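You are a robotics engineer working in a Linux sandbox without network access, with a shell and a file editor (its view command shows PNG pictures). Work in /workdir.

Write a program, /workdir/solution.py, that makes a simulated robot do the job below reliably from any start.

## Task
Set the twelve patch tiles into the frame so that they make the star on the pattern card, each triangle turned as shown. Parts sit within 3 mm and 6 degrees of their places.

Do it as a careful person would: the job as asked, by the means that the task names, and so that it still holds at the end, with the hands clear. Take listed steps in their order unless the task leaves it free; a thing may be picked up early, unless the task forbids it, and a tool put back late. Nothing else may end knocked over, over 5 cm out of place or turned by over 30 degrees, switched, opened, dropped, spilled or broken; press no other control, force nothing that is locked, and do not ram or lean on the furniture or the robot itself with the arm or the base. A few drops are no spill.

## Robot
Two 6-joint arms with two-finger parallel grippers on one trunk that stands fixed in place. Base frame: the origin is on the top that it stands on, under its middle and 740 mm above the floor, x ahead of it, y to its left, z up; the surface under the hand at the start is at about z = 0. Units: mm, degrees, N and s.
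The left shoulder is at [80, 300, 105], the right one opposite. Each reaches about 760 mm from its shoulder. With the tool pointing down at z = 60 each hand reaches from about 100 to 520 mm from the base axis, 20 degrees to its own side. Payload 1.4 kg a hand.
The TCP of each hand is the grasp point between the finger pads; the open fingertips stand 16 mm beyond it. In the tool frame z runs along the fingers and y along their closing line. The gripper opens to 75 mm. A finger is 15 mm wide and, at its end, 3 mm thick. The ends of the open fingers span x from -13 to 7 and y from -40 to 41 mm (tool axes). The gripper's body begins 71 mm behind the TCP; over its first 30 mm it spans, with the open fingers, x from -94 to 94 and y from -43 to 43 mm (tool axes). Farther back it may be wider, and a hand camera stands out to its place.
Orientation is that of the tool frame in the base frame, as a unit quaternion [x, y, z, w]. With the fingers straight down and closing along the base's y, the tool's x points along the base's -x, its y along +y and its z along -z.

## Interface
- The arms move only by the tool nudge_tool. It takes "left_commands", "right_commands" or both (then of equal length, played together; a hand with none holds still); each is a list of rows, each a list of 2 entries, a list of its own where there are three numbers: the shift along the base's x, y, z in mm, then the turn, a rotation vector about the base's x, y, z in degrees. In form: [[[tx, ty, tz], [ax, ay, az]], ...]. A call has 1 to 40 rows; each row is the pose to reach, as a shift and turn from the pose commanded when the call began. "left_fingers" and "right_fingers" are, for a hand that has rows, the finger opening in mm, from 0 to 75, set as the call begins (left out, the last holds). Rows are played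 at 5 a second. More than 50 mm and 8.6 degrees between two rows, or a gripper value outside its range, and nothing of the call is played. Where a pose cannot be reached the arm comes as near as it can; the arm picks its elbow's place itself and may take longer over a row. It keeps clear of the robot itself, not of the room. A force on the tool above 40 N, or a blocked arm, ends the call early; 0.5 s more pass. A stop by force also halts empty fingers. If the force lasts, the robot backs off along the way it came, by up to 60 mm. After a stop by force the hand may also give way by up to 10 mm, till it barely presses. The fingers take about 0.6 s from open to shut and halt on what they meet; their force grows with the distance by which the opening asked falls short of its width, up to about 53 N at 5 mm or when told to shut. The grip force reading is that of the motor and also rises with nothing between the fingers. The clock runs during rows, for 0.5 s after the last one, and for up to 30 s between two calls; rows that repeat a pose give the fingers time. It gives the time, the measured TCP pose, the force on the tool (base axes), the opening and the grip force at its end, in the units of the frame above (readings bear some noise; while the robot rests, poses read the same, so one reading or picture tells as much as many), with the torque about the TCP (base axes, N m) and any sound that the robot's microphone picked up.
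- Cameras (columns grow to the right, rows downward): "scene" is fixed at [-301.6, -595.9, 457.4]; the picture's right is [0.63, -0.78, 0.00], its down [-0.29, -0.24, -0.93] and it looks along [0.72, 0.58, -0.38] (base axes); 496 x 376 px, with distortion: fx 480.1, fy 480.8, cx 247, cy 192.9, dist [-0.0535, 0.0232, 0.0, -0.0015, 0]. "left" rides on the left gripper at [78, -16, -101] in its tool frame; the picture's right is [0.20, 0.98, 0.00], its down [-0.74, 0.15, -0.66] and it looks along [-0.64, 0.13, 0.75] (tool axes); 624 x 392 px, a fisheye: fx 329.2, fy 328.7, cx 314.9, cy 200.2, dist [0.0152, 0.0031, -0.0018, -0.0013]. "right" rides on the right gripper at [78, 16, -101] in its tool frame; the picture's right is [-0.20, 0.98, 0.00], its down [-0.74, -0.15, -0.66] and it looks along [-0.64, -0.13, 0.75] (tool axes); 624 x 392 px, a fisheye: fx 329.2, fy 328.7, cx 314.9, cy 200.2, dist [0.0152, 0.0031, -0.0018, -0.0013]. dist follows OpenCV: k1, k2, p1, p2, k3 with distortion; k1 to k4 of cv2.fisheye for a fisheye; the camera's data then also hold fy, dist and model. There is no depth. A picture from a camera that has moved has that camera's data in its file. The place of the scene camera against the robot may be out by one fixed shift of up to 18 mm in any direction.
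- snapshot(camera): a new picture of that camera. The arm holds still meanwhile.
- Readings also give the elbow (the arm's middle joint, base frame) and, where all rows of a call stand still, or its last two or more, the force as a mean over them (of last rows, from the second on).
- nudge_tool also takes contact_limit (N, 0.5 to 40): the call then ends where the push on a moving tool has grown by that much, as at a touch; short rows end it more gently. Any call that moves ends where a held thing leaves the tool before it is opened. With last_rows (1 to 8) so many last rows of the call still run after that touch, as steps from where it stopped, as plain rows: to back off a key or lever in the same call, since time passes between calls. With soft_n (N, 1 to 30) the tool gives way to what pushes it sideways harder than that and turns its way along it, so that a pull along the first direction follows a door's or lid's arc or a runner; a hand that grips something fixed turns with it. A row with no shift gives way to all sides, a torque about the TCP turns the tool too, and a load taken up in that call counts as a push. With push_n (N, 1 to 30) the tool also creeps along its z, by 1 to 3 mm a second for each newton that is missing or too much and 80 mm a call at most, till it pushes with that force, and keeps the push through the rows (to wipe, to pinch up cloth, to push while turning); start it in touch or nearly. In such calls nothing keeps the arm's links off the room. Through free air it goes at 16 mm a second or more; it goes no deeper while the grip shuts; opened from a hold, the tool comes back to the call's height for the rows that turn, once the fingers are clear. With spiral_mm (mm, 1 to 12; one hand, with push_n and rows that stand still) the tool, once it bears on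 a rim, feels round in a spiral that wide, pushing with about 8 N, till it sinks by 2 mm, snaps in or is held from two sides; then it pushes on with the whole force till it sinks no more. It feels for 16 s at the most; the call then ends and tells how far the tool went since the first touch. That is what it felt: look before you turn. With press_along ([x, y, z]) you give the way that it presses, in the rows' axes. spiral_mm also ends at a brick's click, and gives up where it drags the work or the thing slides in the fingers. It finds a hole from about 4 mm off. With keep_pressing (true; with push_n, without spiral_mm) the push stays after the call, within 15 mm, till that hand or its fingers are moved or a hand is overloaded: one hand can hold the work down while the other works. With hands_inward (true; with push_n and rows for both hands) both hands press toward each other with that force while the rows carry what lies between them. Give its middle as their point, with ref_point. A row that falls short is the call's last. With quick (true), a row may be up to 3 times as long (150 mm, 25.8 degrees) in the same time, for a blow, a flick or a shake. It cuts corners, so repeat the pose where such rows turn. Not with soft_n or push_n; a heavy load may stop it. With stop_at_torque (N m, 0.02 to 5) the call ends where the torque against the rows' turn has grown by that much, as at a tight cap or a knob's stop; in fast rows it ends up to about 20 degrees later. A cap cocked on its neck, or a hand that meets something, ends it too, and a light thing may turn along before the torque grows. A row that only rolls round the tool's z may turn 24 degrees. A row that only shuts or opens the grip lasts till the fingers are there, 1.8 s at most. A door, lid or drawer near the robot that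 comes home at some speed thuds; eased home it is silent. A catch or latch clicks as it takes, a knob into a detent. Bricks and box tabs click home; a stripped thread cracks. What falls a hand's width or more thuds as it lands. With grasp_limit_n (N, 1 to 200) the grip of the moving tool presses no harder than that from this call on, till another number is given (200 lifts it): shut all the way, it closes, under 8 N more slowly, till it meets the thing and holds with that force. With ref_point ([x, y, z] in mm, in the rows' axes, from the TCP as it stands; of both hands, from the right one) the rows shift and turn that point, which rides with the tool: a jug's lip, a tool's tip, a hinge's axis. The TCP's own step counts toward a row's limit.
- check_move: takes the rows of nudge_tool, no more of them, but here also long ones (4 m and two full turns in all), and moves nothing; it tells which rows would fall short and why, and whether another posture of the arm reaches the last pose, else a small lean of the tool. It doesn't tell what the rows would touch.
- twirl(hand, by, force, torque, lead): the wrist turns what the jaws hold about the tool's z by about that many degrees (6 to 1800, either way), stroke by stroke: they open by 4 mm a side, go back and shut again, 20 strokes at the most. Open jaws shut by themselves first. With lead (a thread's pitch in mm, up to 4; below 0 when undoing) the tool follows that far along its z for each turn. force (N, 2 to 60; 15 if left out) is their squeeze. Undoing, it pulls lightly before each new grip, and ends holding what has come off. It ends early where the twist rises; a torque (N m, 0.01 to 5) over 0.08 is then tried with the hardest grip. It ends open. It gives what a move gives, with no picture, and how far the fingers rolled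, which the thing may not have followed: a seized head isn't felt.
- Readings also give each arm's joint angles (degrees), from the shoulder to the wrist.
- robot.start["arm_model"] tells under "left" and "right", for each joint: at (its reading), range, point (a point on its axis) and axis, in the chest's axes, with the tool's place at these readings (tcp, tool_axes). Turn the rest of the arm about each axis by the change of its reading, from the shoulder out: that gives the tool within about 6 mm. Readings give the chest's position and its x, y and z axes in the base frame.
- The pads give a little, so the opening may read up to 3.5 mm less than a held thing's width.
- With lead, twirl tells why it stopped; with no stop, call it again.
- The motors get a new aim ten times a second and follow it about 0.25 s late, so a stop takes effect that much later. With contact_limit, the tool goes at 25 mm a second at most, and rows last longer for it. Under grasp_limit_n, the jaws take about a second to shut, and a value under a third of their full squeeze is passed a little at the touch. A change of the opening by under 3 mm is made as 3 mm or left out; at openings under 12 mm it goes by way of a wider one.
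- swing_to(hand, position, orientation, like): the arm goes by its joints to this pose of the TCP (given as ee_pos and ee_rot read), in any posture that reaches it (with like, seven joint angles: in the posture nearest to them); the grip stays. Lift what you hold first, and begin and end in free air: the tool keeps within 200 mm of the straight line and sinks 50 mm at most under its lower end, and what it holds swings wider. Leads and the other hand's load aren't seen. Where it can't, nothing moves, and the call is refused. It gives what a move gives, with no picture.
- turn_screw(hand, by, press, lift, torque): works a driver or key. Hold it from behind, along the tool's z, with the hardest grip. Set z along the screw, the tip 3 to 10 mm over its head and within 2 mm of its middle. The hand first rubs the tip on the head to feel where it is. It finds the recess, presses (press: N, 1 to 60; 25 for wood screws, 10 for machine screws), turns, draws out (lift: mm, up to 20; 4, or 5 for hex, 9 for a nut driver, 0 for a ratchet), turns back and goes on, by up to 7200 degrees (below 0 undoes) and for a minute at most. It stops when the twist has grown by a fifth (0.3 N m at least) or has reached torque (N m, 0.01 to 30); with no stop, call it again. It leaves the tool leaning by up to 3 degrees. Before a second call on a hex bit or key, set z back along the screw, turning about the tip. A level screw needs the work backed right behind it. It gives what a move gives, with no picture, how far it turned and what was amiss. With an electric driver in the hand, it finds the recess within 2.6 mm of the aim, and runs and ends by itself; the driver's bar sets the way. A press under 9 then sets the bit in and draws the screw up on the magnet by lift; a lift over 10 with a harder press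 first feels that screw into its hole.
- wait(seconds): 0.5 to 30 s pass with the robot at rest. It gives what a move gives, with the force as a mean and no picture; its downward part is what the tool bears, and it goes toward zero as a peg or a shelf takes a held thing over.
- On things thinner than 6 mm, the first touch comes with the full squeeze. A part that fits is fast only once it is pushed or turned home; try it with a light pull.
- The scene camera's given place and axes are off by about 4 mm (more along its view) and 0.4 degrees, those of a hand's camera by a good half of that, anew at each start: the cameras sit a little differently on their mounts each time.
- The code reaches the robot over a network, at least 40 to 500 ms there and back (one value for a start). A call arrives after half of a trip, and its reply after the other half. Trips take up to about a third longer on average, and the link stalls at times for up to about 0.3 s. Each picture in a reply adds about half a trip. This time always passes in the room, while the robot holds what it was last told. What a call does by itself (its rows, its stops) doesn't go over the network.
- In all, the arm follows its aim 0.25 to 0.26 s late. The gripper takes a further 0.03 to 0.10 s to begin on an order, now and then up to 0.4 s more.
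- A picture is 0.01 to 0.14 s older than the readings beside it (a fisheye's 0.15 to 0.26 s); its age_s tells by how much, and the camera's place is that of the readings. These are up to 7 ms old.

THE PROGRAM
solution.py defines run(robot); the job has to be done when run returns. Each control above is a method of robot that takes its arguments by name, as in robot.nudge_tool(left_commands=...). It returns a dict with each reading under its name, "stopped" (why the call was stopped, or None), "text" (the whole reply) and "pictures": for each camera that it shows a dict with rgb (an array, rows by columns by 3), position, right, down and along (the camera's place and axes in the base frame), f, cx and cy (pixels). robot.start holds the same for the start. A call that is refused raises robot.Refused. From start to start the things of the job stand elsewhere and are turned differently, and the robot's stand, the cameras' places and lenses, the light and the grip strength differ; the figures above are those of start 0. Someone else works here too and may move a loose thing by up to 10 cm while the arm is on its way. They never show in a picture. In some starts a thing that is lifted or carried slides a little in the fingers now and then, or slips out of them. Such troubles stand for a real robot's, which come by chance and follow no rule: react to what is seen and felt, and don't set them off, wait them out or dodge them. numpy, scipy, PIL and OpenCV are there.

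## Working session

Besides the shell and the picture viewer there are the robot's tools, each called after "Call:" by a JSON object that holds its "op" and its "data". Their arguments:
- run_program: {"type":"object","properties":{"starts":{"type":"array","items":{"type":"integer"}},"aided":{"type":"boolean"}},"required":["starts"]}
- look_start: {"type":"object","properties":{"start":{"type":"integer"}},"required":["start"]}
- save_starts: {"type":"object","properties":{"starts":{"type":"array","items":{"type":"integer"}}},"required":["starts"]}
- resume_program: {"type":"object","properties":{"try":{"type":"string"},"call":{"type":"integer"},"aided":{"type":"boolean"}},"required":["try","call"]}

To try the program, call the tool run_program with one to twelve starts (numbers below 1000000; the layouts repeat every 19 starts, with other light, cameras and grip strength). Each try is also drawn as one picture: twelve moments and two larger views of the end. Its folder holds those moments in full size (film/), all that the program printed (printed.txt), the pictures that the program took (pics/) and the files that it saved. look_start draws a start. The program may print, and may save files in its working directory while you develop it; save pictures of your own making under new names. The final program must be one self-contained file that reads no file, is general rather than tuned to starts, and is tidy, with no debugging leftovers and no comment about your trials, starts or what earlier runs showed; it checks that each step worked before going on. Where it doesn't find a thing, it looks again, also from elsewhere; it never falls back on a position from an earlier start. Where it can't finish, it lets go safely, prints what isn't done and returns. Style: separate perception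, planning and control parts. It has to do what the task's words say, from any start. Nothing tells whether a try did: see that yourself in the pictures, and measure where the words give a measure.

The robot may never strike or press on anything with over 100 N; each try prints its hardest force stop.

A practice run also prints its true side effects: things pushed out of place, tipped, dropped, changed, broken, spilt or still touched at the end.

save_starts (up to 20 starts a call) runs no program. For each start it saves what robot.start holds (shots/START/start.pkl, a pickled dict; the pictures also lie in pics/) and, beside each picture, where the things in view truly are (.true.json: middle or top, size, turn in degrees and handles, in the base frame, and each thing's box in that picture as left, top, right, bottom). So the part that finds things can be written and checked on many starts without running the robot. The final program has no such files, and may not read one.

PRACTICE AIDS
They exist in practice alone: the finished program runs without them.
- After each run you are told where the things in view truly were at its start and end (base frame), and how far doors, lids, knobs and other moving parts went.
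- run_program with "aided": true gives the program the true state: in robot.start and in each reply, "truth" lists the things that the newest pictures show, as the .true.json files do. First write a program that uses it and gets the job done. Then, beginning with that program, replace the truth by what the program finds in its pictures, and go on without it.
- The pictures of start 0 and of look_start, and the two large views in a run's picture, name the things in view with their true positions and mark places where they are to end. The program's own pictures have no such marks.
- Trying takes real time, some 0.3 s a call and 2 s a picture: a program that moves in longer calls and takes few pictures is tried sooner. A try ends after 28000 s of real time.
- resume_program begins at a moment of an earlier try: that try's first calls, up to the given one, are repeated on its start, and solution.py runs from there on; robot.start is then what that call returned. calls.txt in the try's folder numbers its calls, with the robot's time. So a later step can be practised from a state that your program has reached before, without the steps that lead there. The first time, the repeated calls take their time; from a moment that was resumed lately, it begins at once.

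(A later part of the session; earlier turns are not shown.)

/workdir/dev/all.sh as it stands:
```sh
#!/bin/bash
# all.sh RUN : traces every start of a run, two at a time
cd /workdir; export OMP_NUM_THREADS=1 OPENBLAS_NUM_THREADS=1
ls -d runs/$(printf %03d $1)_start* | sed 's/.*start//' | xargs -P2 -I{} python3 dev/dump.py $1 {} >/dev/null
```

```bash
cd /workdir && cat src/c_calibration.py src/d_frame.py src/e_tiles.py src/f_card.py
```

```text
# =============================================================================
# Perception: where the hands truly are
# =============================================================================

class Calibration:
    """A Kalman filter on how far each hand is from its reading, and on the frame's place.

    Every picture in which the frame is found improves both.
    """
    OFFSET, GAIN, PLAY = slice(0, 6), slice(6, 12), slice(12, 18)   # of the joints
    FOOT, MOUNT = slice(18, 24), slice(24, 30)                      # of the arm and of its camera
    PLAY_SPREAD = np.array([0.2, 0.15, 0.15, 0.25, 0.3, 0.2])
    ARM_SPREAD = np.r_[[2.0] * 6, [0.01] * 6, PLAY_SPREAD, 4, 4, 2.5, [0.2] * 3, [1.0] * 3, [0.3] * 3]
    FRAME_PART = slice(60, 64)                                      # x, y, z and yaw

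    def __init__(self, kinematics, mounts):
        self.kinematics, self.mounts = kinematics, mounts
        self.part = {side: slice(30 * i, 30 * i + 30) for i, side in enumerate(kinematics)}
        self.joints = {side: arm.home for side, arm in kinematics.items()}
        self.state = np.zeros(64)
        self.covariance = np.diag(np.r_[self.ARM_SPREAD, self.ARM_SPREAD, np.ones(4)] ** 2)

    @property
    def frame(self):
        values = self.state[self.FRAME_PART]
        return Pose.level(values[:3], values[3])

    def set_frame(self, pose):
        self.state[self.FRAME_PART] = np.r_[pose.p, pose.yaw]
        self.covariance[self.FRAME_PART] = self.covariance[:, self.FRAME_PART] = 0
        self.covariance[self.FRAME_PART, self.FRAME_PART] = np.diag([30.0, 30, 1, 8]) ** 2

    def loosen_frame(self, shift, yaw):
        """The frame may have been pushed by about so much."""
        self.covariance[self.FRAME_PART, self.FRAME_PART] += np.diag([shift, shift, 0, yaw]) ** 2

    def follow(self, side, joints):
        """What was learnt about the joints' play fades as they move on."""
        keep = 0.87 * np.exp(-np.abs(joints - self.joints[side]) / 8.0)
        index = np.arange(64)[self.part[side]][self.PLAY]
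        self.state[index] *= keep
        self.covariance[index] *= keep[:, None]
        self.covariance[:, index] *= keep
        self.covariance[index, index] += self.PLAY_SPREAD ** 2 * (1 - keep ** 2)
        self.joints[side] = joints

    def _joint_error(self, side, joints):
        own = self.state[self.part[side]]
        return own[self.OFFSET] + own[self.GAIN] * (joints - self.kinematics[side].home) + own[self.PLAY]

    def _foot(self, side):
        """The move of the whole arm on its stand."""
        foot = Pose(self.kinematics[side].points[0])
        return foot.moved(self.state[self.part[side]][self.FOOT]) @ foot.inverse()

    def mount(self, side):
        return self.mounts[side].moved(self.state[self.part[side]][self.MOUNT])

    def true_tool(self, side, reading):
        """Where the tool is when it reads so, at the present joint angles."""
        arm, joints = self.kinematics[side], self.joints[side]
        true = arm.pose(joints + self._joint_error(side, joints))
        return self._foot(side) @ true @ arm.pose(joints).inverse() @ reading

    def joints_for(self, side, poses):
        """The joint readings at which the tool truly takes these poses."""
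        back = self._foot(side).inverse()
        true = self.kinematics[side].solve([back @ pose for pose in poses])
        return true - self._joint_error(side, true - self._joint_error(side, true))

    def poses_at(self, side, joints):
        """Where the tool truly is at these joint readings."""
        p, R, _, _ = self.kinematics[side].chain(joints + self._joint_error(side, joints))
        foot = self._foot(side)
        return [foot @ Pose(*both) for both in zip(p, R)]

    def camera(self, side, reading):
        return self.true_tool(side, reading) @ self.mount(side)

    def _frame_seen(self, side, reading):
        """The frame in the camera's axes, and how that changes with the state."""
        arm, joints = self.kinematics[side], self.joints[side]
        tool, frame = self.true_tool(side, reading), self.frame
        camera = tool @ self.mount(side)
        _, _, points, axes = arm.chain(joints + self._joint_error(side, joints))
        by_joint = arm.jacobian(frame.p, points, axes)

        def by_twist(origin, axes):
            shifts = np.vstack([axes, np.zeros((3, 3))])
            return np.hstack([shifts, arm.jacobian(frame.p, np.tile(origin, (3, 1)), axes.T)])

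        slope = np.zeros((6, 64))
        slope[:, self.part[side]] = -np.hstack([by_joint, by_joint * (joints - arm.home), by_joint,
                                                by_twist(arm.points[0], np.eye(3)), by_twist(camera.p, tool.R)])
        slope[:, self.FRAME_PART] = np.eye(6)[:, [0, 1, 2, 5]]
        return camera.inverse() @ frame, np.kron(np.eye(2), camera.R.T) @ slope

    def expect_frame(self, side, reading):
        pose, slope = self._frame_seen(side, reading)
        return pose, slope @ self.covariance @ slope.T + np.diag([0.3] * 3 + [0.08] * 3) ** 2

    def surprise(self, side, reading, fit):
        """By how many standard deviations a fit of the frame differs from what was expected."""
        pose, covariance = self.expect_frame(side, reading)
        miss = fit.pose.minus(pose)
        return np.sqrt(miss @ np.linalg.solve(covariance + fit.covariance, miss))

    def learn(self, side, reading, fit):
        """Takes in a fit of the frame."""
        noise, before = fit.covariance, self.state.copy()
        for _ in range(3):
            pose, slope = self._frame_seen(side, reading)
            gain = self.covariance @ slope.T @ np.linalg.inv(slope @ self.covariance @ slope.T + noise)
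            self.state = before + gain @ (fit.pose.minus(pose) + slope @ (self.state - before))
        keep = np.eye(64) - gain @ slope
        self.covariance = keep @ self.covariance @ keep.T + gain @ noise @ gain.T


# =============================================================================
# Perception: the frame
# =============================================================================

CORNER_TOP = FLOOR + TILE_HEIGHT - BEVEL    # height of the outline of the plain corner patches


def frame_edges(eye, empty_cells, tiles, fine):
    """The frame's edges in sight of an eye; `eye` and `tiles` are in the frame's axes."""
    parts = []
    for out in SIDES:
        along, beyond = np.cross(Z, out), eye @ out - FRAME / 2
        parts.append(Edges.line(out * FRAME / 2 + Z * RIM * (beyond < 0), along, FRAME / 2 - 5, 50, out, -YELLOWER,
                                1.0 if beyond < 0 else 0.4))
        if fine and beyond > 25:
            parts.append(Edges.line(out * FRAME / 2 + Z * RIM, along, FRAME / 2 - 5, 50, out, -BRIGHTER))
        for cell in CORNERS:
            if (eye - cell_centre(cell)) @ out < TILE / 2 - 3:
                parts.append(Edges.line(cell_centre(cell, CORNER_TOP) + out * OUTLINE / 2, along, 18, 8, out, -BLUER))
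            elif not fine:
                parts.append(Edges.line(cell_centre(cell, RIM) + out * TILE / 2, along, 18, 8, out, -BLUER, 0.5))
        if fine:
            parts += [Edges.line(cell_centre(cell, RIM) + out * POCKET / 2, along, 19, 8, out, BRIGHTER)
                      for cell in empty_cells]
    edges = Edges.join(parts)
    raised = np.maximum(edges.points[:, 2:] - RIM, 0)
    backdrop = edges.points + (edges.points - eye) * raised / (eye[2] - edges.points[:, 2:])
    clear = np.where(raised[:, 0] > 0, np.abs(backdrop[:, :2]).max(1) < FRAME / 2 - 1,
                     ~behind_tiles(backdrop, eye, [seated(cell) for cell in CORNERS]))
    return edges.where(clear & ~behind_tiles(backdrop, eye, tiles))


def fit_frame(view, expected, covariance, empty_cells, tiles):
    """Finds the frame near where it is expected; `tiles` are in the camera's axes."""
    def model(pose, reach):
        back = pose.inverse()
        return frame_edges(back.p, empty_cells, [back @ tile for tile in tiles], fine=reach < 10)

    fits = [fit_edges(view, model, expected, expected, covariance, reaches)
            for reaches in ((9, 7, 5, 3, 2), (35, 25, 15, 8, 5, 3, 2))]
    return max(fits, key=lambda fit: fit.matched)


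def find_frames(view, camera):
    """Rough poses, in the camera's axes, of pale squares of the frame's size on the purple board."""
    area = Map(view, camera.inverse() @ Pose([camera.p[0] + 150, camera.p[1], BOARD_Z + RIM]), 480, 6)
    board = area.rgb[..., 1] < 0.435 * (area.rgb[..., 0] + area.rgb[..., 2])
    yaws, scores = np.arange(-45, 45, 5), []
    for yaw in yaws:
        out = np.abs(area.window(230, yaw)).max(-1) - FRAME / 2
        around, inside = (out > 0) & (out < 25), out < 0
        scores.append(area.match(board, around / around.sum() - 2 * inside / inside.sum()))
    return area.peaks(scores, yaws, 0.15, 40)[:4]


# =============================================================================
# Perception: tiles
# =============================================================================

COLOURS = ("blue", "red")
PRINT = 43.85           # side of the dark triangle
PAD_GIVE = 0.75         # a gripped tile is squashed to the opening's reading and this much more


@dataclass(eq=False)
class Tile:
    """The pose's origin is the middle of the top; the dark triangle has the corner (+x, +y)."""
    colour: str
    pose: Pose
    doubt: float = np.inf       # by about how much the sighting may be off
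    seat: tuple = None          # the cell and the quarter turns, if it sits in a pocket


def dark_print(rgb, colour):
    """Which of these picture colours are those of a dark triangle."""
    r, g, b = np.moveaxis(rgb, -1, 0)
    light = rgb.mean(-1) + 15
    if colour == "red":
        return r - np.maximum(g, b) > 0.62 * light
    return (b - r > 0.36 * light) & (g - r > 0.06 * light) & (b - g > 0.12 * light)


def inset(points):
    """How far points of a tile's top lie inside its dark triangle."""
    x, y = points[..., 0], points[..., 1]
    return np.minimum((x + y) / np.sqrt(2), TILE / 2 - np.maximum(x, y))


def find_triangles(area, colour):
    """Rough poses of the dark triangles on a map."""
    dark = dark_print(area.rgb, colour) & area.shown
    if dark.sum() * area.step ** 2 < 300:
        return []
    yaws, scores = np.arange(0, 360, 15), []
    for yaw in yaws:
        depth = inset(area.window(40, yaw))
        inside = depth > 0
        scores.append(area.match(dark, (inside - 1.0 * (depth > -8) * (depth < -1.5)) / inside.sum()))
    return area.peaks(scores, yaws, 0.45, 32)


def find_leaning_triangles(view, area, colour, explained):
    """Rough poses for the dark spots of a map that are far from the explained points, seen on leaning planes."""
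    dark = (dark_print(area.rgb, colour) & area.shown).astype(np.uint8)
    count, labels = cv2.connectedComponents(cv2.dilate(dark, np.ones((3, 3))))
    poses = []
    for spot in (labels == label for label in range(1, count)):
        middle = area.plane.place(area.points[spot].mean(0))
        whole = area.shown[spot].all() and 150 < dark[spot].sum() * area.step ** 2 < 2000
        if whole and all(norm(middle - point) > 30 for point in explained):
            for heading, lean in itertools.product(range(0, 360, 60), (18, 38)):
                plane = Pose(middle, area.plane.R @ turn(turn(heading * Z) @ (lean * X)))
                poses += find_triangles(Map(view, plane, 50, 2.0), colour)[:1]
    return poses


def dark_edge(colour, middle, inward, half, count):
    """An edge of a dark triangle."""
    rise, level = (BLUER, 0.08) if colour == "blue" else (REDDER, 0.35)
    return Edges.line(middle, np.cross(Z, inward), half, count, inward, rise, level=level)


def tile_edges(colour, eye, on_frame, with_foot):
    """A tile's edges in sight of an eye in the tile's axes."""
    ground = np.array([0.5, 0, -1.0]) if on_frame else -Y
    parts = [dark_edge(colour, 0 * Z, unit(X + Y), 26, 20)]
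    for out in SIDES:
        along, beyond = np.cross(Z, out), eye @ out - TILE / 2
        bevel = BEVEL * (out if -beyond > eye[2] else Z)
        if out.sum() > 0:
            parts.append(dark_edge(colour, out * PRINT / 2 - bevel, -out, 17, 14))
        elif colour == "red" or beyond < 0:
            rise = -YELLOWER if colour == "red" else ground
            parts.append(Edges.line(out * OUTLINE / 2 - bevel, along, 17, 14, out, rise, 0.5))
        if with_foot and beyond > 0.2 * eye[2]:
            parts.append(Edges.line(out * OUTLINE / 2 - Z * (TILE_HEIGHT - BEVEL), along, 17, 10, out, ground, 0.5))
    return Edges.join(parts)


def looks_like_tile(view, pose, colour):
    """The share of the top that is in sight; 0 if its colours are not a tile's."""
    ticks = np.linspace(-19, 19, 12)
    points = np.array([(x, y, 0) for x in ticks for y in ticks if x + y > 4])
    mirrored = -points[:, [1, 0, 2]]
    (dark, dark_shown), (light, light_shown) = view.colours(pose.place(points)), view.colours(pose.place(mirrored))
    pairs = dark_shown & light_shown & (points.sum(1) < 15)
    if dark_shown.mean() < 0.5 or light_shown.mean() < 0.25 or pairs.sum() < 5:
        return 0.0
    right = (dark_print(dark[dark_shown], colour).mean() > 0.55 and dark_print(light[light_shown], colour).mean() < 0.15
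             and np.median(light[pairs, 1] / (dark[pairs, 1] + 1)) > 1.3)
    return right * (dark_shown.mean() + light_shown.mean()) / 2


def fit_tile(view, colour, start, on_frame):
    """The fit of a lying tile near `start`, in the camera's axes, or None; off the frame its foot shows too."""
    def fit_from(first, with_foot, reaches):
        fit = fit_edges(view, lambda pose, _: tile_edges(colour, pose.inverse().p, on_frame, with_foot),
                        first, first, spread(first.R, (8, 8, 10), (8, 8, 10)), reaches)
        sound = fit.matched >= 32 and fit.share > 0.72 and looks_like_tile(view, fit.pose, colour) > 0.6
        return fit if sound and norm(fit.pose.p) < 380 else None

    top = fit_from(start, False, (9, 6, 4, 2.5, 2))
    return (top and not on_frame and fit_from(top.pose, True, (4, 2.5, 2))) or top


def find_tiles(view, camera, frame, card, known):
    """The tiles that lie in sight before the card, in the base's axes."""
    def fits_near(colour, poses):
        fits = [fit_tile(view, colour, pose, over_frame(frame, camera.place(pose.p))) for pose in poses]
        return [(colour, fit) for fit in fits if fit]

    ahead = camera.p + 150 * camera.R[:, 2]
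    plane = Pose([ahead[0], ahead[1], BOARD_Z + TILE_HEIGHT + 5])
    area = Map(view, camera.inverse() @ plane, 300, 2.5)
    area.shown &= card.clearance(plane.place(area.points)) > -10
    found = []
    for colour in COLOURS:
        expected = [camera.inverse() @ tile.pose for tile in known if tile.colour == colour]
        found += fits_near(colour, expected + find_triangles(area, colour))
        level = [fit.pose.p for _, fit in found if (camera @ fit.pose).tilt < 6]
        found += fits_near(colour, find_leaning_triangles(view, area, colour, level))
    tiles = []
    for colour, fit in sorted(found, key=lambda both: -both[1].matched):
        pose = camera @ fit.pose
        if all(norm(pose.p - tile.pose.p) > 25 for tile in tiles):
            tiles.append(Tile(colour, pose, min(np.sqrt(np.trace(fit.covariance[:3, :3])), 10.0)))
    return tiles


def find_held_tile(view, held, on_frame):
    """The pose, in the camera's axes, of the tile between the fingers, or None.

    The tile can slide and turn only in the plane of the pads, and they squash it a little.
    """
    view, back = view.unmasked(), view.mount.inverse()
    prior, covariance = back @ held.pose, spread(back.R, (6, 1, 6), (0.5, 8, 0.5))
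    squash = 1 - np.abs(held.pose.R[1]) * (1 - (view.opening + PAD_GIVE) / TILE)

    def model(pose, _):
        edges = tile_edges(held.colour, pose.inverse().p, on_frame, True)
        return replace(edges, points=edges.points * squash)

    starts = [prior] + [Pose(rough.p, prior.R) for rough in find_triangles(Map(view, prior, 40, 2.0), held.colour)]
    fits = [fit_edges(view, model, start, prior, covariance, reaches)
            for start in starts for reaches in ((5, 4, 2.5, 2), (14, 9, 6, 4, 2.5, 2))]
    best = max(fits, key=lambda fit: fit.matched)
    return best.pose if best.matched >= 42 and looks_like_tile(view, best.pose, held.colour) > 0.6 else None


def plainly_gone(view, tile, camera, others):
    """Whether the picture shows a tile's place without its dark triangle."""
    ticks = np.linspace(-16, 16, 7)
    points = tile.pose.place([(x, y, 0) for x in ticks for y in ticks if x + y > 4])
    rgb, shown = view.colours(camera.local(points))
    shown &= ~behind_tiles(points, camera.p, others)
    near = norm(tile.pose.p - camera.p) < 300 and unit(tile.pose.local(camera.p))[2] > 0.5
    return near and shown.mean() > 0.9 and dark_print(rgb, tile.colour).mean() < 0.2


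# =============================================================================
# Perception: the pattern card
# =============================================================================

CARD_LEAN = 30.0        # it leans back by about this much


@dataclass
class Card:
    """The pose is that of the printed block: x up the card, y to its left, z out of its face."""
    pose: Pose
    pattern: dict       # for each cell, the tile's colour and its quarter turns

    @property
    def complete(self):
        return len(self.pattern) == len(CELLS)

    def clearance(self, points):
        """How far points are before the card; it is taken as a wall with sloping flanks."""
        local = self.pose.local(points)
        return local[..., 2] + np.maximum(0, np.maximum(local[..., 1] - 300, -170 - local[..., 1]))


def patch_pose(cell, turns):
    return Pose.level(cell_centre(cell), 90 * turns)


def lay_grid(spots):
    """For each cell the index of the spot that lies in it, for the grid that takes in most spots."""
    grid = np.array([np.r_[cell_centre(cell)[:2], 1] for cell in CELLS])
    best = {}
    for spot, anchor in itertools.product(spots, grid):
        places = grid[:, :2] + spot - anchor[:2]
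        for _ in range(3):
            apart = norm(places[:, None] - spots)
            hit = apart.min(1) < 18
            if hit.sum() < 6:
                break
            places = grid @ np.linalg.lstsq(grid[hit], spots[apart.argmin(1)[hit]], rcond=None)[0]
        if hit.sum() > max(len(best), 5):
            best = {cell: index for cell, index, ok in zip(CELLS, apart.argmin(1), hit) if ok}
    return best


def patch_edges(colour):
    legs = [dark_edge(colour, out * TILE / 2, -out, 16, 8) for out in (X, Y)]
    return Edges.join(legs + [dark_edge(colour, 0 * Z, unit(X + Y), 24, 12)])


def read_block(view, plane):
    """The card near a plane, all in the camera's axes, with as many cells as can be read; or None."""
    area = Map(view, plane, 400, 2.5)
    patches = [(colour, plane.inverse() @ pose) for colour in COLOURS for pose in find_triangles(area, colour)]
    found = lay_grid(np.array([pose.p[:2] for _, pose in patches]))
    if not found:
        return None
    middle = np.mean([patches[i][1].p - cell_centre(cell) for cell, i in found.items()], 0)
    edges = Edges.join([patch_edges(patches[i][0]).placed(patch_pose(cell, round(patches[i][1].yaw / 90)))
                        for cell, i in found.items()])
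    rough = plane @ Pose(middle)
    fit = fit_edges(view, lambda *_: edges, rough, rough, spread(rough.R, (40, 40, 60), (10, 6, 8)),
                    (14, 9, 6, 4, 2.5, 2))
    pattern = {}
    for cell in CELLS:
        kinds = [(colour, turns) for colour in COLOURS for turns in range(4)
                 if looks_like_tile(view, fit.pose @ patch_pose(cell, turns), colour) > 0.7]
        if len(kinds) == 1:
            pattern[cell] = kinds[0]
    return Card(fit.pose, pattern) if fit.share > 0.7 else None


def read_card(view, camera, expected):
    """The best reading of a card that stands near the expected point, in the base's axes, or None."""
    best = None
    for further in (0, 60, -60, 140):
        plane = Pose(expected + further * X, turn((CARD_LEAN - 90) * Y))
        card = read_block(view, camera.inverse() @ plane)
        if card and (best is None or len(card.pattern) > len(best.pattern)):
            best = Card(camera @ card.pose, card.pattern)
            if best.complete:
                break
    return best
```

```bash
cd /workdir && cat src/g_world.py src/j_plan.py src/m_hand.py
```

```text
# =============================================================================
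# Perception: what is known of the table
# =============================================================================

@dataclass
class Sight:
    """What one picture shows."""
    shows_frame: bool
    held: Pose      # the tile in the fingers, in the tool's axes; None if it wasn't found
    tiles: list


class World:
    """The frame, the card and the tiles that lie about, kept up to date from the hands' pictures."""

    def __init__(self, calibration):
        self.calibration = calibration
        self.frame_known = False
        self.frame_amiss = False    # the last picture shows that the frame isn't where it was
        self.card = None
        self.tiles = []

    @property
    def frame(self):
        return self.calibration.frame

    def is_home(self, tile):
        return tile.seat is not None and self.card.pattern[tile.seat[0]] == (tile.colour, tile.seat[1])

    def open_cells(self):
        done = [tile.seat[0] for tile in self.tiles if self.is_home(tile)]
        return [cell for cell in CELLS if cell not in done]

    def tiles_missing(self):
        wanted = [colour for colour, _ in self.card.pattern.values()]
        known = [tile.colour for tile in self.tiles]
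        return sum(max(0, wanted.count(colour) - known.count(colour)) for colour in COLOURS)

    def tiles_over(self, cell):
        """The tiles that lie in or over a pocket."""
        pocket = self.frame @ seated(cell)
        ticks = np.linspace(-TILE / 2, TILE / 2, 5)
        top = [(x, y, 0) for x in ticks for y in ticks]
        return [tile for tile in self.tiles
                if np.abs(pocket.local(tile.pose.place(top))[:, :2]).max(1).min() < TILE / 2 + 3]

    def update(self, view, side, reading, held=None):
        """Takes in a picture; `held` is the tile in the fingers, in the tool's axes."""
        in_hand = None
        if held:
            on_frame = over_frame(self.frame, self.calibration.true_tool(side, reading).p)
            in_hand = find_held_tile(view, held, on_frame)
            view = view.past_tile(in_hand or view.mount.inverse() @ held.pose)
        shows_frame = self._see_frame(view, side, reading)
        tiles = []
        if self.card and not self.frame_amiss:
            tiles = self._see_tiles(view, self.calibration.camera(side, reading), shows_frame)
        return Sight(shows_frame, in_hand and self.calibration.mount(side) @ in_hand, tiles)

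    def _see_frame(self, view, side, reading):
        """Looks for the frame where it is expected, and all about if it plainly isn't there."""
        calibration, camera = self.calibration, self.calibration.camera(side, reading)
        if self.frame_known:
            expected, covariance = calibration.expect_frame(side, reading)
            fit = fit_frame(view, expected, covariance + spread(expected.R, (4, 4, 1), (0.3, 0.3, 1.5)),
                            [cell for cell in CELLS if not self.tiles_over(cell)],
                            [camera.inverse() @ tile.pose for tile in self.tiles])
            sound = fit.share > 0.7 and fit.matched > 40
            elsewhere = sound and calibration.surprise(side, reading, fit) > (6 if fit.matched > 100 else 4)
            if sound and (not elsewhere or fit.matched > 180):
                if elsewhere:
                    calibration.loosen_frame(10, 3)
                self._learn_frame(side, reading, fit)
                return True
            self.frame_amiss = fit.in_sight > 60 and (elsewhere or fit.share < 0.6)
            if sound or fit.in_sight < 200:
                return False
        for rough in find_frames(view, camera):
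            fit = fit_frame(view, rough, spread(rough.R, (30, 30, 15), (5, 5, 8)), [], [])
            if fit.share > 0.7 and fit.matched > 140:
                self._learn_frame(side, reading, fit, anew=True)
                return True
        return False

    def _learn_frame(self, side, reading, fit, anew=False):
        """Tiles that lie on the frame go along with it."""
        before = self.frame
        if anew:
            found = self.calibration.camera(side, reading) @ fit.pose
            self.calibration.set_frame(Pose.level([*found.p[:2], BOARD_Z], before.yaw + wrap(found.yaw - before.yaw, 90)))
            self.frame_known = True
        self.calibration.learn(side, reading, fit)
        self.frame_amiss = False
        for tile in self.tiles:
            if over_frame(before, tile.pose.p):
                tile.pose = self.frame @ before.inverse() @ tile.pose

    def _see_tiles(self, view, camera, shows_frame):
        seen = [tile for tile in find_tiles(view, camera, self.frame, self.card, self.tiles) if self._credible(tile)]
        for tile in seen:
            if over_frame(self.frame, tile.pose.p):
                tile.doubt = tile.doubt if shows_frame else np.hypot(tile.doubt, 3.0)
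                self._find_seat(tile, camera.p, np.clip(tile.doubt / 2, 1.0, 2.2))
            same = [old for old in self.tiles if norm(old.pose.p[:2] - tile.pose.p[:2]) < 30
                    and (old.colour == tile.colour or abs(old.pose.p[2] - tile.pose.p[2]) < 12)]
            if all(self._outdates(tile, old) for old in same):
                self.tiles = [old for old in self.tiles if old not in same] + [tile]
        self.tiles = [tile for tile in self.tiles if tile in seen or not plainly_gone(
            view, tile, camera, [other.pose for other in self.tiles if other is not tile])]
        return seen

    def _credible(self, tile):
        lowest = BOARD_Z + (FLOOR + TILE_HEIGHT - 6) * over_frame(self.frame, tile.pose.p)
        return tile.pose.tilt < 60 and lowest < tile.pose.p[2] < 70 and self.card.clearance(tile.pose.p) > 20

    @staticmethod
    def _outdates(new, old):
        """A sighting counts if it is about as good as the last one or shows that the tile has moved."""
        change = new.pose.minus(old.pose)
        moved = norm(change[:2]) > 6 + 3 * new.doubt or abs(change[5]) > 12 or new.colour != old.colour
        return moved or new.doubt < max(1.3 * old.doubt, 1.6)

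    def _find_seat(self, tile, eye, slack):
        """Notes the pocket in which a tile sits flat. One that seems sunk into the floor is nearer than it looks."""
        level = self.frame.p[2] + FLOOR + TILE_HEIGHT
        height = tile.pose.p[2] - level
        on_level = tile.pose.shifted((eye - tile.pose.p) * height / (tile.pose.p[2] - eye[2]))
        local = self.frame.inverse() @ on_level
        cell = min(CELLS, key=lambda cell: norm(local.p[:2] - cell_centre(cell)[:2]))
        turns = round(local.yaw / 90) % 4
        miss = local.minus(seated(cell, turns))
        if norm(miss[:2]) < 2.5 * slack and height < 2.5 * slack and local.tilt < 1 + 3.5 * slack and abs(miss[5]) < 4:
            tile.pose, tile.seat = on_level, (cell, turns)


# =============================================================================
# Planning
# =============================================================================

CARRY_Z = 52.0                      # nothing of the hand or its load goes lower on the way
HOVER = RIM - FLOOR + 5.0           # a tile is lined up so far above its seat, clear of the rim
GRASP_DEPTH = 9.5                   # of the fingertips below a tile's top
PITCHES = (0, 10, 18, 25, -15, -25)     # leans of the tool with which a tile may be held
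OPENINGS = (66, 60, 54)
FINGER_ENDS = np.array([(x, y, FINGER_TIP) for x in (-13, 7) for y in (-36, 36)])
HAND_OUTLINE = np.array([*FINGER_ENDS,
                         *itertools.product((-94, -47, 0, 47, 94), (-43, 0, 43), (-71, -101)),  # the gripper's body
                         *itertools.product((100,), (-40, 40), (-85, -125)),                    # the camera
                         *itertools.product((-70, 70), (-55, 55), (-190,))])                    # the wrist
CARD_ROOM = 35.0                    # kept from the card wherever that can be done


def grasp_pose(quarter, pitch):
    """The tool in the axes of a tile that it holds."""
    tool = pointing_down(0 * Z, 90 * quarter, pitch)
    tips = -Z * (GRASP_DEPTH - 10 * abs(np.sin(np.radians(pitch))))
    return tool.shifted(tips - tool.place([-2, 0, FINGER_TIP]))


GRASPS = [[grasp_pose(quarter, pitch) for pitch in PITCHES] for quarter in range(4)]


def lifted(tile):
    """A tile's pose when it has been raised to the carrying height."""
    return tile.shifted(Z * max(28.0, CARRY_Z + TILE_HEIGHT - tile.p[2]))


def approach(tile, grasp):
    """The tool pose from which the fingers go straight down their own length to a lying tile."""
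    tool = tile @ grasp
    return tool.shifted(tool.R[:, 2] / tool.R[2, 2] * (lifted(tile).p[2] - tile.p[2]))


def box_distance(points, pose, size):
    """From points to a box whose top has this pose; negative inside."""
    half = np.array(size) / 2
    out = np.abs(pose.local(points) + half * Z) - half
    return norm(np.maximum(out, 0)) + np.minimum(out.max(-1), 0)


@dataclass
class Move:
    """One hand takes a tile with a grasp and sets it into a pocket, or else on a spot of the board."""
    side: str
    tile: Tile
    grasp: Pose
    cell: tuple = None
    turns: int = 0
    spot: Pose = None


class Planner:
    """Chooses which tile goes where with which hand and grasp, and the ways there."""
    NO_WAY = 1e3
    DETOUR = 30.0       # the cost of setting a tile down to take it anew
    LEAST_BEND = 30.0   # of the elbow, so that some reach is to spare

    def __init__(self, world):
        self.world, self.calibration = world, world.calibration
        self.sides = list(self.calibration.kinematics)
        self.shunned = []

    def shun(self, tool, trouble=1):
        """A tool pose has given trouble; its cost grows steeply if it does so again."""
        self.shunned += [tool] * trouble

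    def margins(self, side, tools):
        """How far the joints stay from their ends, and the elbow from being stretched."""
        joints = self.calibration.joints_for(side, tools)
        return np.fmin(self.calibration.kinematics[side].margin(joints), joints[:, 2] - self.LEAST_BEND)

    def card_room(self, points):
        return self.world.card.clearance(points).min() if self.world.card else np.inf

    def finger_room(self, tool, tile, opening):
        """How far the open fingers stay from what lies around a tile."""
        points = tool.place([(x, sign * y, z) for x in (-14, -3, 8) for sign in (-1, 1)
                             for y in (TILE / 2 + 1, opening / 2 + 4.5) for z in (FINGER_TIP, 4, -10)])
        frame = self.world.frame
        others = [other.pose for other in self.world.tiles if other is not tile]
        others += [frame @ seated(cell) for cell in CORNERS]
        room = [box_distance(points, pose, (TILE, TILE, TILE_HEIGHT)).min() for pose in others
                if norm(pose.p - tool.p) < 110]
        if not over_frame(frame, tool.p):
            room.append(box_distance(points, frame.shifted(RIM * Z), (FRAME, FRAME, RIM)).min())
        return min(room, default=20.0)

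    def opening_for(self, tool, tile):
        return next((width for width in OPENINGS if self.finger_room(tool, tile, width) > 3), OPENINGS[-1])

    def costs(self, pose, tile=None):
        """The cost of taking this tile from a pose, or else of setting one down there; by hand, quarter and pitch."""
        grasps = [grasp for row in GRASPS for grasp in row]
        tools = [pose @ grasp for grasp in grasps]
        tools += [approach(pose, grasp) if tile else lifted(pose) @ grasp for grasp in grasps]
        shape = (2, 4, len(PITCHES))
        card_room = np.reshape([self.card_room(tool.place(HAND_OUTLINE)) for tool in tools], shape).min(0)
        common = np.where(card_room < 12, self.NO_WAY, (np.maximum(0, CARD_ROOM - card_room) / 8) ** 2)
        common += (np.array(PITCHES) / 14) ** 2
        for index, tool in zip(np.ndindex(shape[1:]), tools):
            if tile:
                room = self.finger_room(tool, tile, OPENINGS[-1])
                common[index] += self.NO_WAY if room < -1.5 else 1.5 * max(0.0, 4 - room) ** 2
            troubles = sum(norm(tool.p - bad.p) < 15 and norm(tool.minus(bad)[3:]) < 5 for bad in self.shunned)
            common[index] += 10 * troubles ** 3
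        costs = []
        for side in self.sides:
            axis = self.calibration.kinematics[side].points[0]
            margin = self.margins(side, tools).reshape(shape).min(0)
            cameras = np.array([tool.place(self.calibration.mounts[side].p) for tool in tools])
            base_room = norm((cameras - axis)[:, :2]).reshape(shape).min(0)
            across = -pose.p[1] * np.sign(axis[1])
            cost = common + 8 / np.maximum(margin, 1) + np.maximum(0, 110 - base_room) / 2 + max(0.0, across / 60)
            costs.append(np.where((margin < 3) | (base_room < 84) | (across > 200), self.NO_WAY, cost))
        return np.array(costs)

    def next_move(self, busy_side):
        """The next step of the cheapest way to fill the open cells with the known tiles, or None."""
        world = self.world
        over = {cell: world.tiles_over(cell) for cell in CELLS}
        pockets = {cell: self.costs(world.frame @ seated(cell)) for cell in CELLS}
        pockets = {(cell, turns): np.roll(pockets[cell], -turns, 1) for cell in CELLS for turns in range(4)}
        steps = []
        for colour in COLOURS:
            tiles = [tile for tile in world.tiles if tile.colour == colour]
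            goals = [(cell, turns) for cell, (wanted, turns) in world.card.pattern.items() if wanted == colour]
            if not tiles:
                continue
            routes = [[self._route(tile, pick, goal, pockets, over) for goal in goals]
                      for tile, pick in ((tile, self.costs(tile.pose, tile)) for tile in tiles)]
            pairs = zip(*linear_sum_assignment([[cost for cost, _ in row] for row in routes]))
            steps += [routes[i][j] for i, j in pairs]
        ready = [(cost, move) for cost, move in steps if move and all(t is move.tile for t in over[move.cell])]
        return max(ready, key=lambda step: self._urgency(*step, busy_side))[1] if ready else None

    def _route(self, tile, pick, goal, pockets, over):
        """The cost of bringing a tile to a goal, if need be by way of another seat, and the first step."""
        if tile.seat == goal:
            return -self.DETOUR, None
        stops = [stop for stop in pockets if stop[0] == goal[0] or all(t is tile for t in over[stop[0]])]
        cost, stop = (pick + pockets[goal]).min(), goal
        if cost > self.DETOUR:
            cost, stop = min((cost, goal), *(((pick + pockets[stop]).min() + (pockets[stop] + pockets[goal]).min()
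                                              + self.DETOUR, stop) for stop in stops))
        if cost >= self.NO_WAY:
            return self.NO_WAY, None
        side, quarter, pitch = np.unravel_index((pick + pockets[stop]).argmin(), pick.shape)
        return cost, Move(self.sides[side], tile, GRASPS[quarter][pitch], *stop)

    def _urgency(self, cost, move, busy_side):
        """Tiles astray on the frame come first, then the busy hand's, the far pockets before the near."""
        astray = over_frame(self.world.frame, move.tile.pose.p, 20) * (1000 + 10 * move.tile.pose.p[2])
        detour = self.world.card.pattern[move.cell] != (move.tile.colour, move.turns)
        return astray + 200 * detour + 100 * (move.side == busy_side) + 10 * move.cell[0] - cost

    def shifting_move(self):
        """A move that lays an awkward tile on a free spot, from where it is easier to take; or None.

        This needs no exact hold, so a leaning tile is grasped as if it stood more upright.
        """
        world = self.world
        spots = [world.frame.place([x, y, TILE_HEIGHT + 2]) for x in (-70, 0, 70) for y in (-290, -210, 210, 290)]
        spots = [spot for spot in spots if all(norm(spot - tile.pose.p) > 80 for tile in world.tiles)]
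        least, move = self.NO_WAY, None
        for tile in (tile for tile in world.tiles if not world.is_home(tile)):
            righting = unit(np.cross(tile.pose.R[:, 2], Z)) * min(tile.pose.tilt, 10)
            upright = tile.pose.moved(np.r_[0 * Z, righting])
            pick = self.costs(upright, tile)
            for place in (Pose.level(spot, tile.pose.yaw) for spot in spots):
                costs = pick + self.costs(place)
                if costs.min() < least:
                    least, (side, quarter, pitch) = costs.min(), np.unravel_index(costs.argmin(), costs.shape)
                    grasp = tile.pose.inverse() @ upright @ GRASPS[quarter][pitch]
                    move = Move(self.sides[side], tile, grasp, spot=place @ upright.inverse() @ tile.pose)
        return move

    def way(self, side, start, goal, load):
        """Tool poses from start to goal that keep above the tiles and before the card; None if out of reach."""
        corners = HAND_OUTLINE if load is None else np.vstack([HAND_OUTLINE, load.place(TILE_CORNERS)])
        floor = max([CARRY_Z - 1] + [tile.pose.place(TILE_CORNERS)[:, 2].max() + 8 for tile in self.world.tiles])

        def cleared(tool):
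            tool = tool.shifted(Z * max(0.0, floor - tool.place(corners)[:, 2].min()))
            room = self.card_room(tool.place(corners))
            return tool.shifted(-X * max(0.0, CARD_ROOM - room) / np.cos(np.radians(CARD_LEAN)))

        first, last = self.calibration.joints[side], self.calibration.joints_for(side, [goal])[0]
        if self.calibration.kinematics[side].margin(last) < 0.5:
            return None
        count = int(np.abs(last - first).max() / 4) + 1
        joints = first + np.linspace(0, 1, count + 1)[1:-1, None] * (last - first)
        return [cleared(tool) for tool in [start] + self.calibration.poses_at(side, joints)] + [goal]

    def outlook(self, side, position, yaw, pitch=0):
        """A tool pose for a look: as asked, or leaning outward or lower as the arm needs it."""
        tools = [pointing_down(np.array(position) - sink * Z, yaw, pitch + lean)
                 for sink, lean in ((0, 0), (0, 8), (20, 0), (20, 8), (0, 16), (20, 16), (20, 24))]
        for tool, margin in zip(tools, self.margins(side, tools)):
            if margin > 2 and self.card_room(tool.place(HAND_OUTLINE)) > CARD_ROOM:
                return tool
        return None


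# =============================================================================
# Control: one hand
# =============================================================================

def read_tool(reply, side):
    return Pose(reply[side + "_ee_pos"], Rotation.from_quat(reply[side + "_ee_rot"]).as_matrix())


def read_mount(start, side):
    """A hand's camera in the axes of its tool."""
    picture = start["pictures"][side]
    axes = np.array([picture["right"], picture["down"], picture["along"]]).T
    return read_tool(start, side).inverse() @ Pose(picture["position"], turn(turn_vector(axes)))


def between(first, last, step, angle=7.0):
    """Poses from `first` (left out) to `last`, no further apart than a step and an angle."""
    twist = last.minus(first)
    count = max(1, int(np.ceil(max(norm(twist[:3]) / step, norm(twist[3:]) / angle))))
    return [first.moved(twist * (i + 1) / count) for i in range(count)]


class Hand:
    """Moves one hand. Poses are true ones unless they are called readings or commands."""
    MOST_ROWS = 40
    GRIP_FORCE = 25

    def __init__(self, robot, side, calibration):
        self.robot, self.side, self.calibration = robot, side, calibration
        self.arm = calibration.kinematics[side]
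        self.sign = np.sign(self.arm.points[0, 1])
        self.held = None        # the tile in the fingers, in the tool's axes
        self.casts = [colour_cast(robot.start["pictures"][side]["rgb"])]
        self._note(robot.start)
        self.command = self.reading

    def _note(self, reply):
        self.reading = read_tool(reply, self.side)
        self.opening = reply[self.side + "_gripper_width"]
        self.calibration.follow(self.side, np.array(reply[self.side + "_joint angles"])[self.arm.used])

    @property
    def pose(self):
        return self.calibration.true_tool(self.side, self.reading)

    @property
    def camera(self):
        return self.calibration.camera(self.side, self.reading)

    @property
    def grips_tile(self):
        return TILE - 5 < self.opening < TILE + 2.5

    def look(self):
        picture = self.robot.snapshot(camera=self.side)["pictures"][self.side]
        self.casts.append(colour_cast(picture["rgb"]))
        return View(picture, np.median(self.casts, 0), self.calibration.mount(self.side), self.opening)

    def _rows(self, commands):
        """Shifts and turns from the last command; the turns run on smoothly past half a turn."""
        rows, last = [], np.zeros(3)
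        for pose in commands:
            shift, spin = pose.minus(self.command).reshape(2, 3)
            last = min(spin, spin - 360 * unit(spin), key=lambda option: norm(option - last))
            rows.append([shift.tolist(), last.tolist()])
        return {self.side + "_commands": rows}

    def _commands(self, poses, step):
        """Commands that lead through the poses along straight lines; None if one can't be reached."""
        joints = self.calibration.joints_for(self.side, poses)
        if np.isnan(joints).any():
            return None
        commands = [self.command]
        for q in joints:
            commands += between(commands[-1], self.arm.pose(q), step)
        return commands[1:]

    def _play(self, commands, fingers=None, **options):
        """False if the hand was stopped or fell short."""
        if fingers is not None:
            options[self.side + "_fingers"] = float(fingers)
        for first in range(0, len(commands), self.MOST_ROWS):
            part = commands[first:first + self.MOST_ROWS]
            reply = self.robot.nudge_tool(**self._rows(part), **options)
            self._note(reply)
            if reply["stopped"] or "out of reach" in reply["text"]:
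                self.command = self.reading
                return False
            self.command = part[-1]
        return True

    def can_follow(self, poses):
        """Whether the robot finds these poses in reach and clear of its own body."""
        commands = self._commands(poses, 400)
        return commands is not None and "fall short" not in self.robot.check_move(**self._rows(commands[-40:]))["text"]

    def move(self, poses, step=35.0, fingers=None, touching=False):
        """Moves through the poses. In free air the next move is reckoned from where this one ends."""
        commands = self._commands(poses, step)
        arrived = commands is not None and self._play(commands + commands[-1:], fingers)
        if not touching:
            self.command = self.reading
        return arrived

    def shut(self):
        self._play([self.command], 0, grasp_limit_n=self.GRIP_FORCE)

    def open(self, width):
        self._play([self.command] * 2, width)
        self.held = None
```

```bash
cd /workdir && dev/all.sh 22; grep -v ' look \|shut\|pick True\|insert True\|find_frame True\|read_card' /tmp/trace_22_1.txt | cut -c1-200 | head -120; cat dev/e7.py
```

```text
   6   survey
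  21   survey
  28 MOVE right blue [ 498.3 -268.2   27.9] yaw -37 tilt 0.4 None -> (2, 0) 0 pitch 10
  46 MOVE right red [ 440.  -172.7   25.9] yaw 154 tilt 0.2 None -> (2, 1) 2 pitch 10
  48   sight_tile False
  48   pick False
  53 MOVE right red [ 439.3 -170.5   25.9] yaw 154 tilt 0.2 None -> (2, 1) 2 pitch 10
  75 MOVE right blue [ 401.2 -338.4   25.4] yaw 20 tilt 0.9 None -> (1, 0) 1 pitch 0
  91 MOVE right red [ 311.1 -322.8   27.1] yaw -91 tilt 0.9 None -> (1, 1) 1 pitch 0
 110   cannot follow
 111   cannot follow
 112   cannot follow
 113   cannot follow
 114   cannot follow
 115   cannot follow
 116 MOVE right blue [ 214.6 -180.2   28.5] yaw 140 tilt 0.8 None -> (0, 1) 3 pitch 0
 132 MOVE right blue [ 214.9 -307.7   34.9] yaw 138 tilt 20.5 None -> (0, 2) 0 pitch 25
 134   sight_tile False
 134   pick False
 135   cannot follow
 136   cannot follow
 137   cannot follow
 138   cannot follow
 139   cannot follow
 141 MOVE left blue [258.3   1.7  36.2] yaw -89 tilt 1.0 ((0, 1), 3) -> (2, 3) 3 pitch 0
 143   sight_tile False
 143   pick False
 143   survey
 167   survey
 194 MOVE left blue [385.7 153.1  26.4] yaw -121 tilt 1.2 None -> (2, 3) 3 pitch 0
 196   sight_tile False
 196   pick False
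 197   cannot follow
 198 MOVE left blue [405.8 215.2  27.3] yaw -124 tilt 1.1 None -> (3, 2) 1 pitch 10
 214 MOVE left blue [321.5 216.9  25.8] yaw 163 tilt 0.5 None -> (3, 1) 2 pitch 10
 238 MOVE left red [462.3 326.3  27.8] yaw -21 tilt 0.9 None -> (2, 2) 3 pitch 0
 255   cannot follow
 256 MOVE left red [311.9 397.5  25.4] yaw -164 tilt 1.5 None -> (1, 2) 0 pitch 0
 275   cannot follow
 276   cannot follow
 277 MOVE left blue [246.2 228.1  27.4] yaw 89 tilt 1.9 None -> (0, 2) 0 pitch 0
 295 MOVE right blue [ 188.7 -304.4   25. ] yaw -85 tilt 18.2 None -> (1, 3) 2 pitch 25
 301   pick False
 303 MOVE left blue [256.5   3.   36.8] yaw -88 tilt 0.8 ((0, 1), 3) -> (2, 3) 3 pitch 0
 320   cannot follow
 321   cannot follow
 322   cannot follow
 323   cannot follow
 324   cannot follow
 325   cannot follow
 326   cannot follow
 327   cannot follow
 329   cannot follow
 330   cannot follow
 331   cannot follow
 332 MOVE left blue [373.6 126.2  36.7] yaw -88 tilt 1.3 ((2, 3), 3) -> (1, 3) 2 pitch 0
 350   cannot follow
 352   cannot follow
 353   cannot follow
 355   cannot follow
 357   cannot follow
 358   cannot follow
 359   cannot follow
 361   cannot follow
 363   cannot follow
 364 MOVE right blue [ 189.2 -302.7   26. ] yaw -86 tilt 18.5 None -> None 0 pitch 27
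 370   lay_down
 376 MOVE right blue [ 280.4 -175.7   27.4] yaw -86 tilt 1.8 None -> (0, 1) 3 pitch 0
 393   cannot follow
 394   cannot follow
 395   cannot follow
 396   cannot follow
 397 MOVE left blue [175.1 273.1  24.1] yaw -77 tilt 15.4 None -> None 0 pitch 35
 403   lay_down
 409 MOVE left blue [275.2 243.4  27.8] yaw -78 tilt 0.6 None -> (2, 3) 3 pitch 0
 440   inspect True


# experiment: the belief about the frame is shifted, as if someone had moved the frame
_carry, _pick = Job.carry, Job.pick
_rng, _count = None, 0
def _jolt(self):
    cal = self.world.calibration
    before = cal.frame
    a, r = _rng.uniform(0, 2 * np.pi), _rng.uniform(15, 100)
    d = np.array([r * np.cos(a) * 0.5, r * np.sin(a), 0, _rng.uniform(-20, 20)])
    cal.state[cal.FRAME_PART] += d
    for tile in self.world.tiles:
        if over_frame(before, tile.pose.p):
            tile.pose = cal.frame @ before.inverse() @ tile.pose
    print('JOLT at call', len(REC.log) - 1, d)
def _jolting_carry(self, move):
    global _rng, _count
    if _rng is None:
        _rng = np.random.default_rng(int(abs(self.world.frame.p[0]) * 100) % 1000)
    _count += 1
    if _count in (2, 8):
        _jolt(self)
    return _carry(self, move)
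def _jolting_pick(self, hand, move):
    r = _pick(self, hand, move)
    if _count in (5, 11):
        _jolt(self)
    return r
Job.carry, Job.pick = _jolting_carry, _jolting_pick
```

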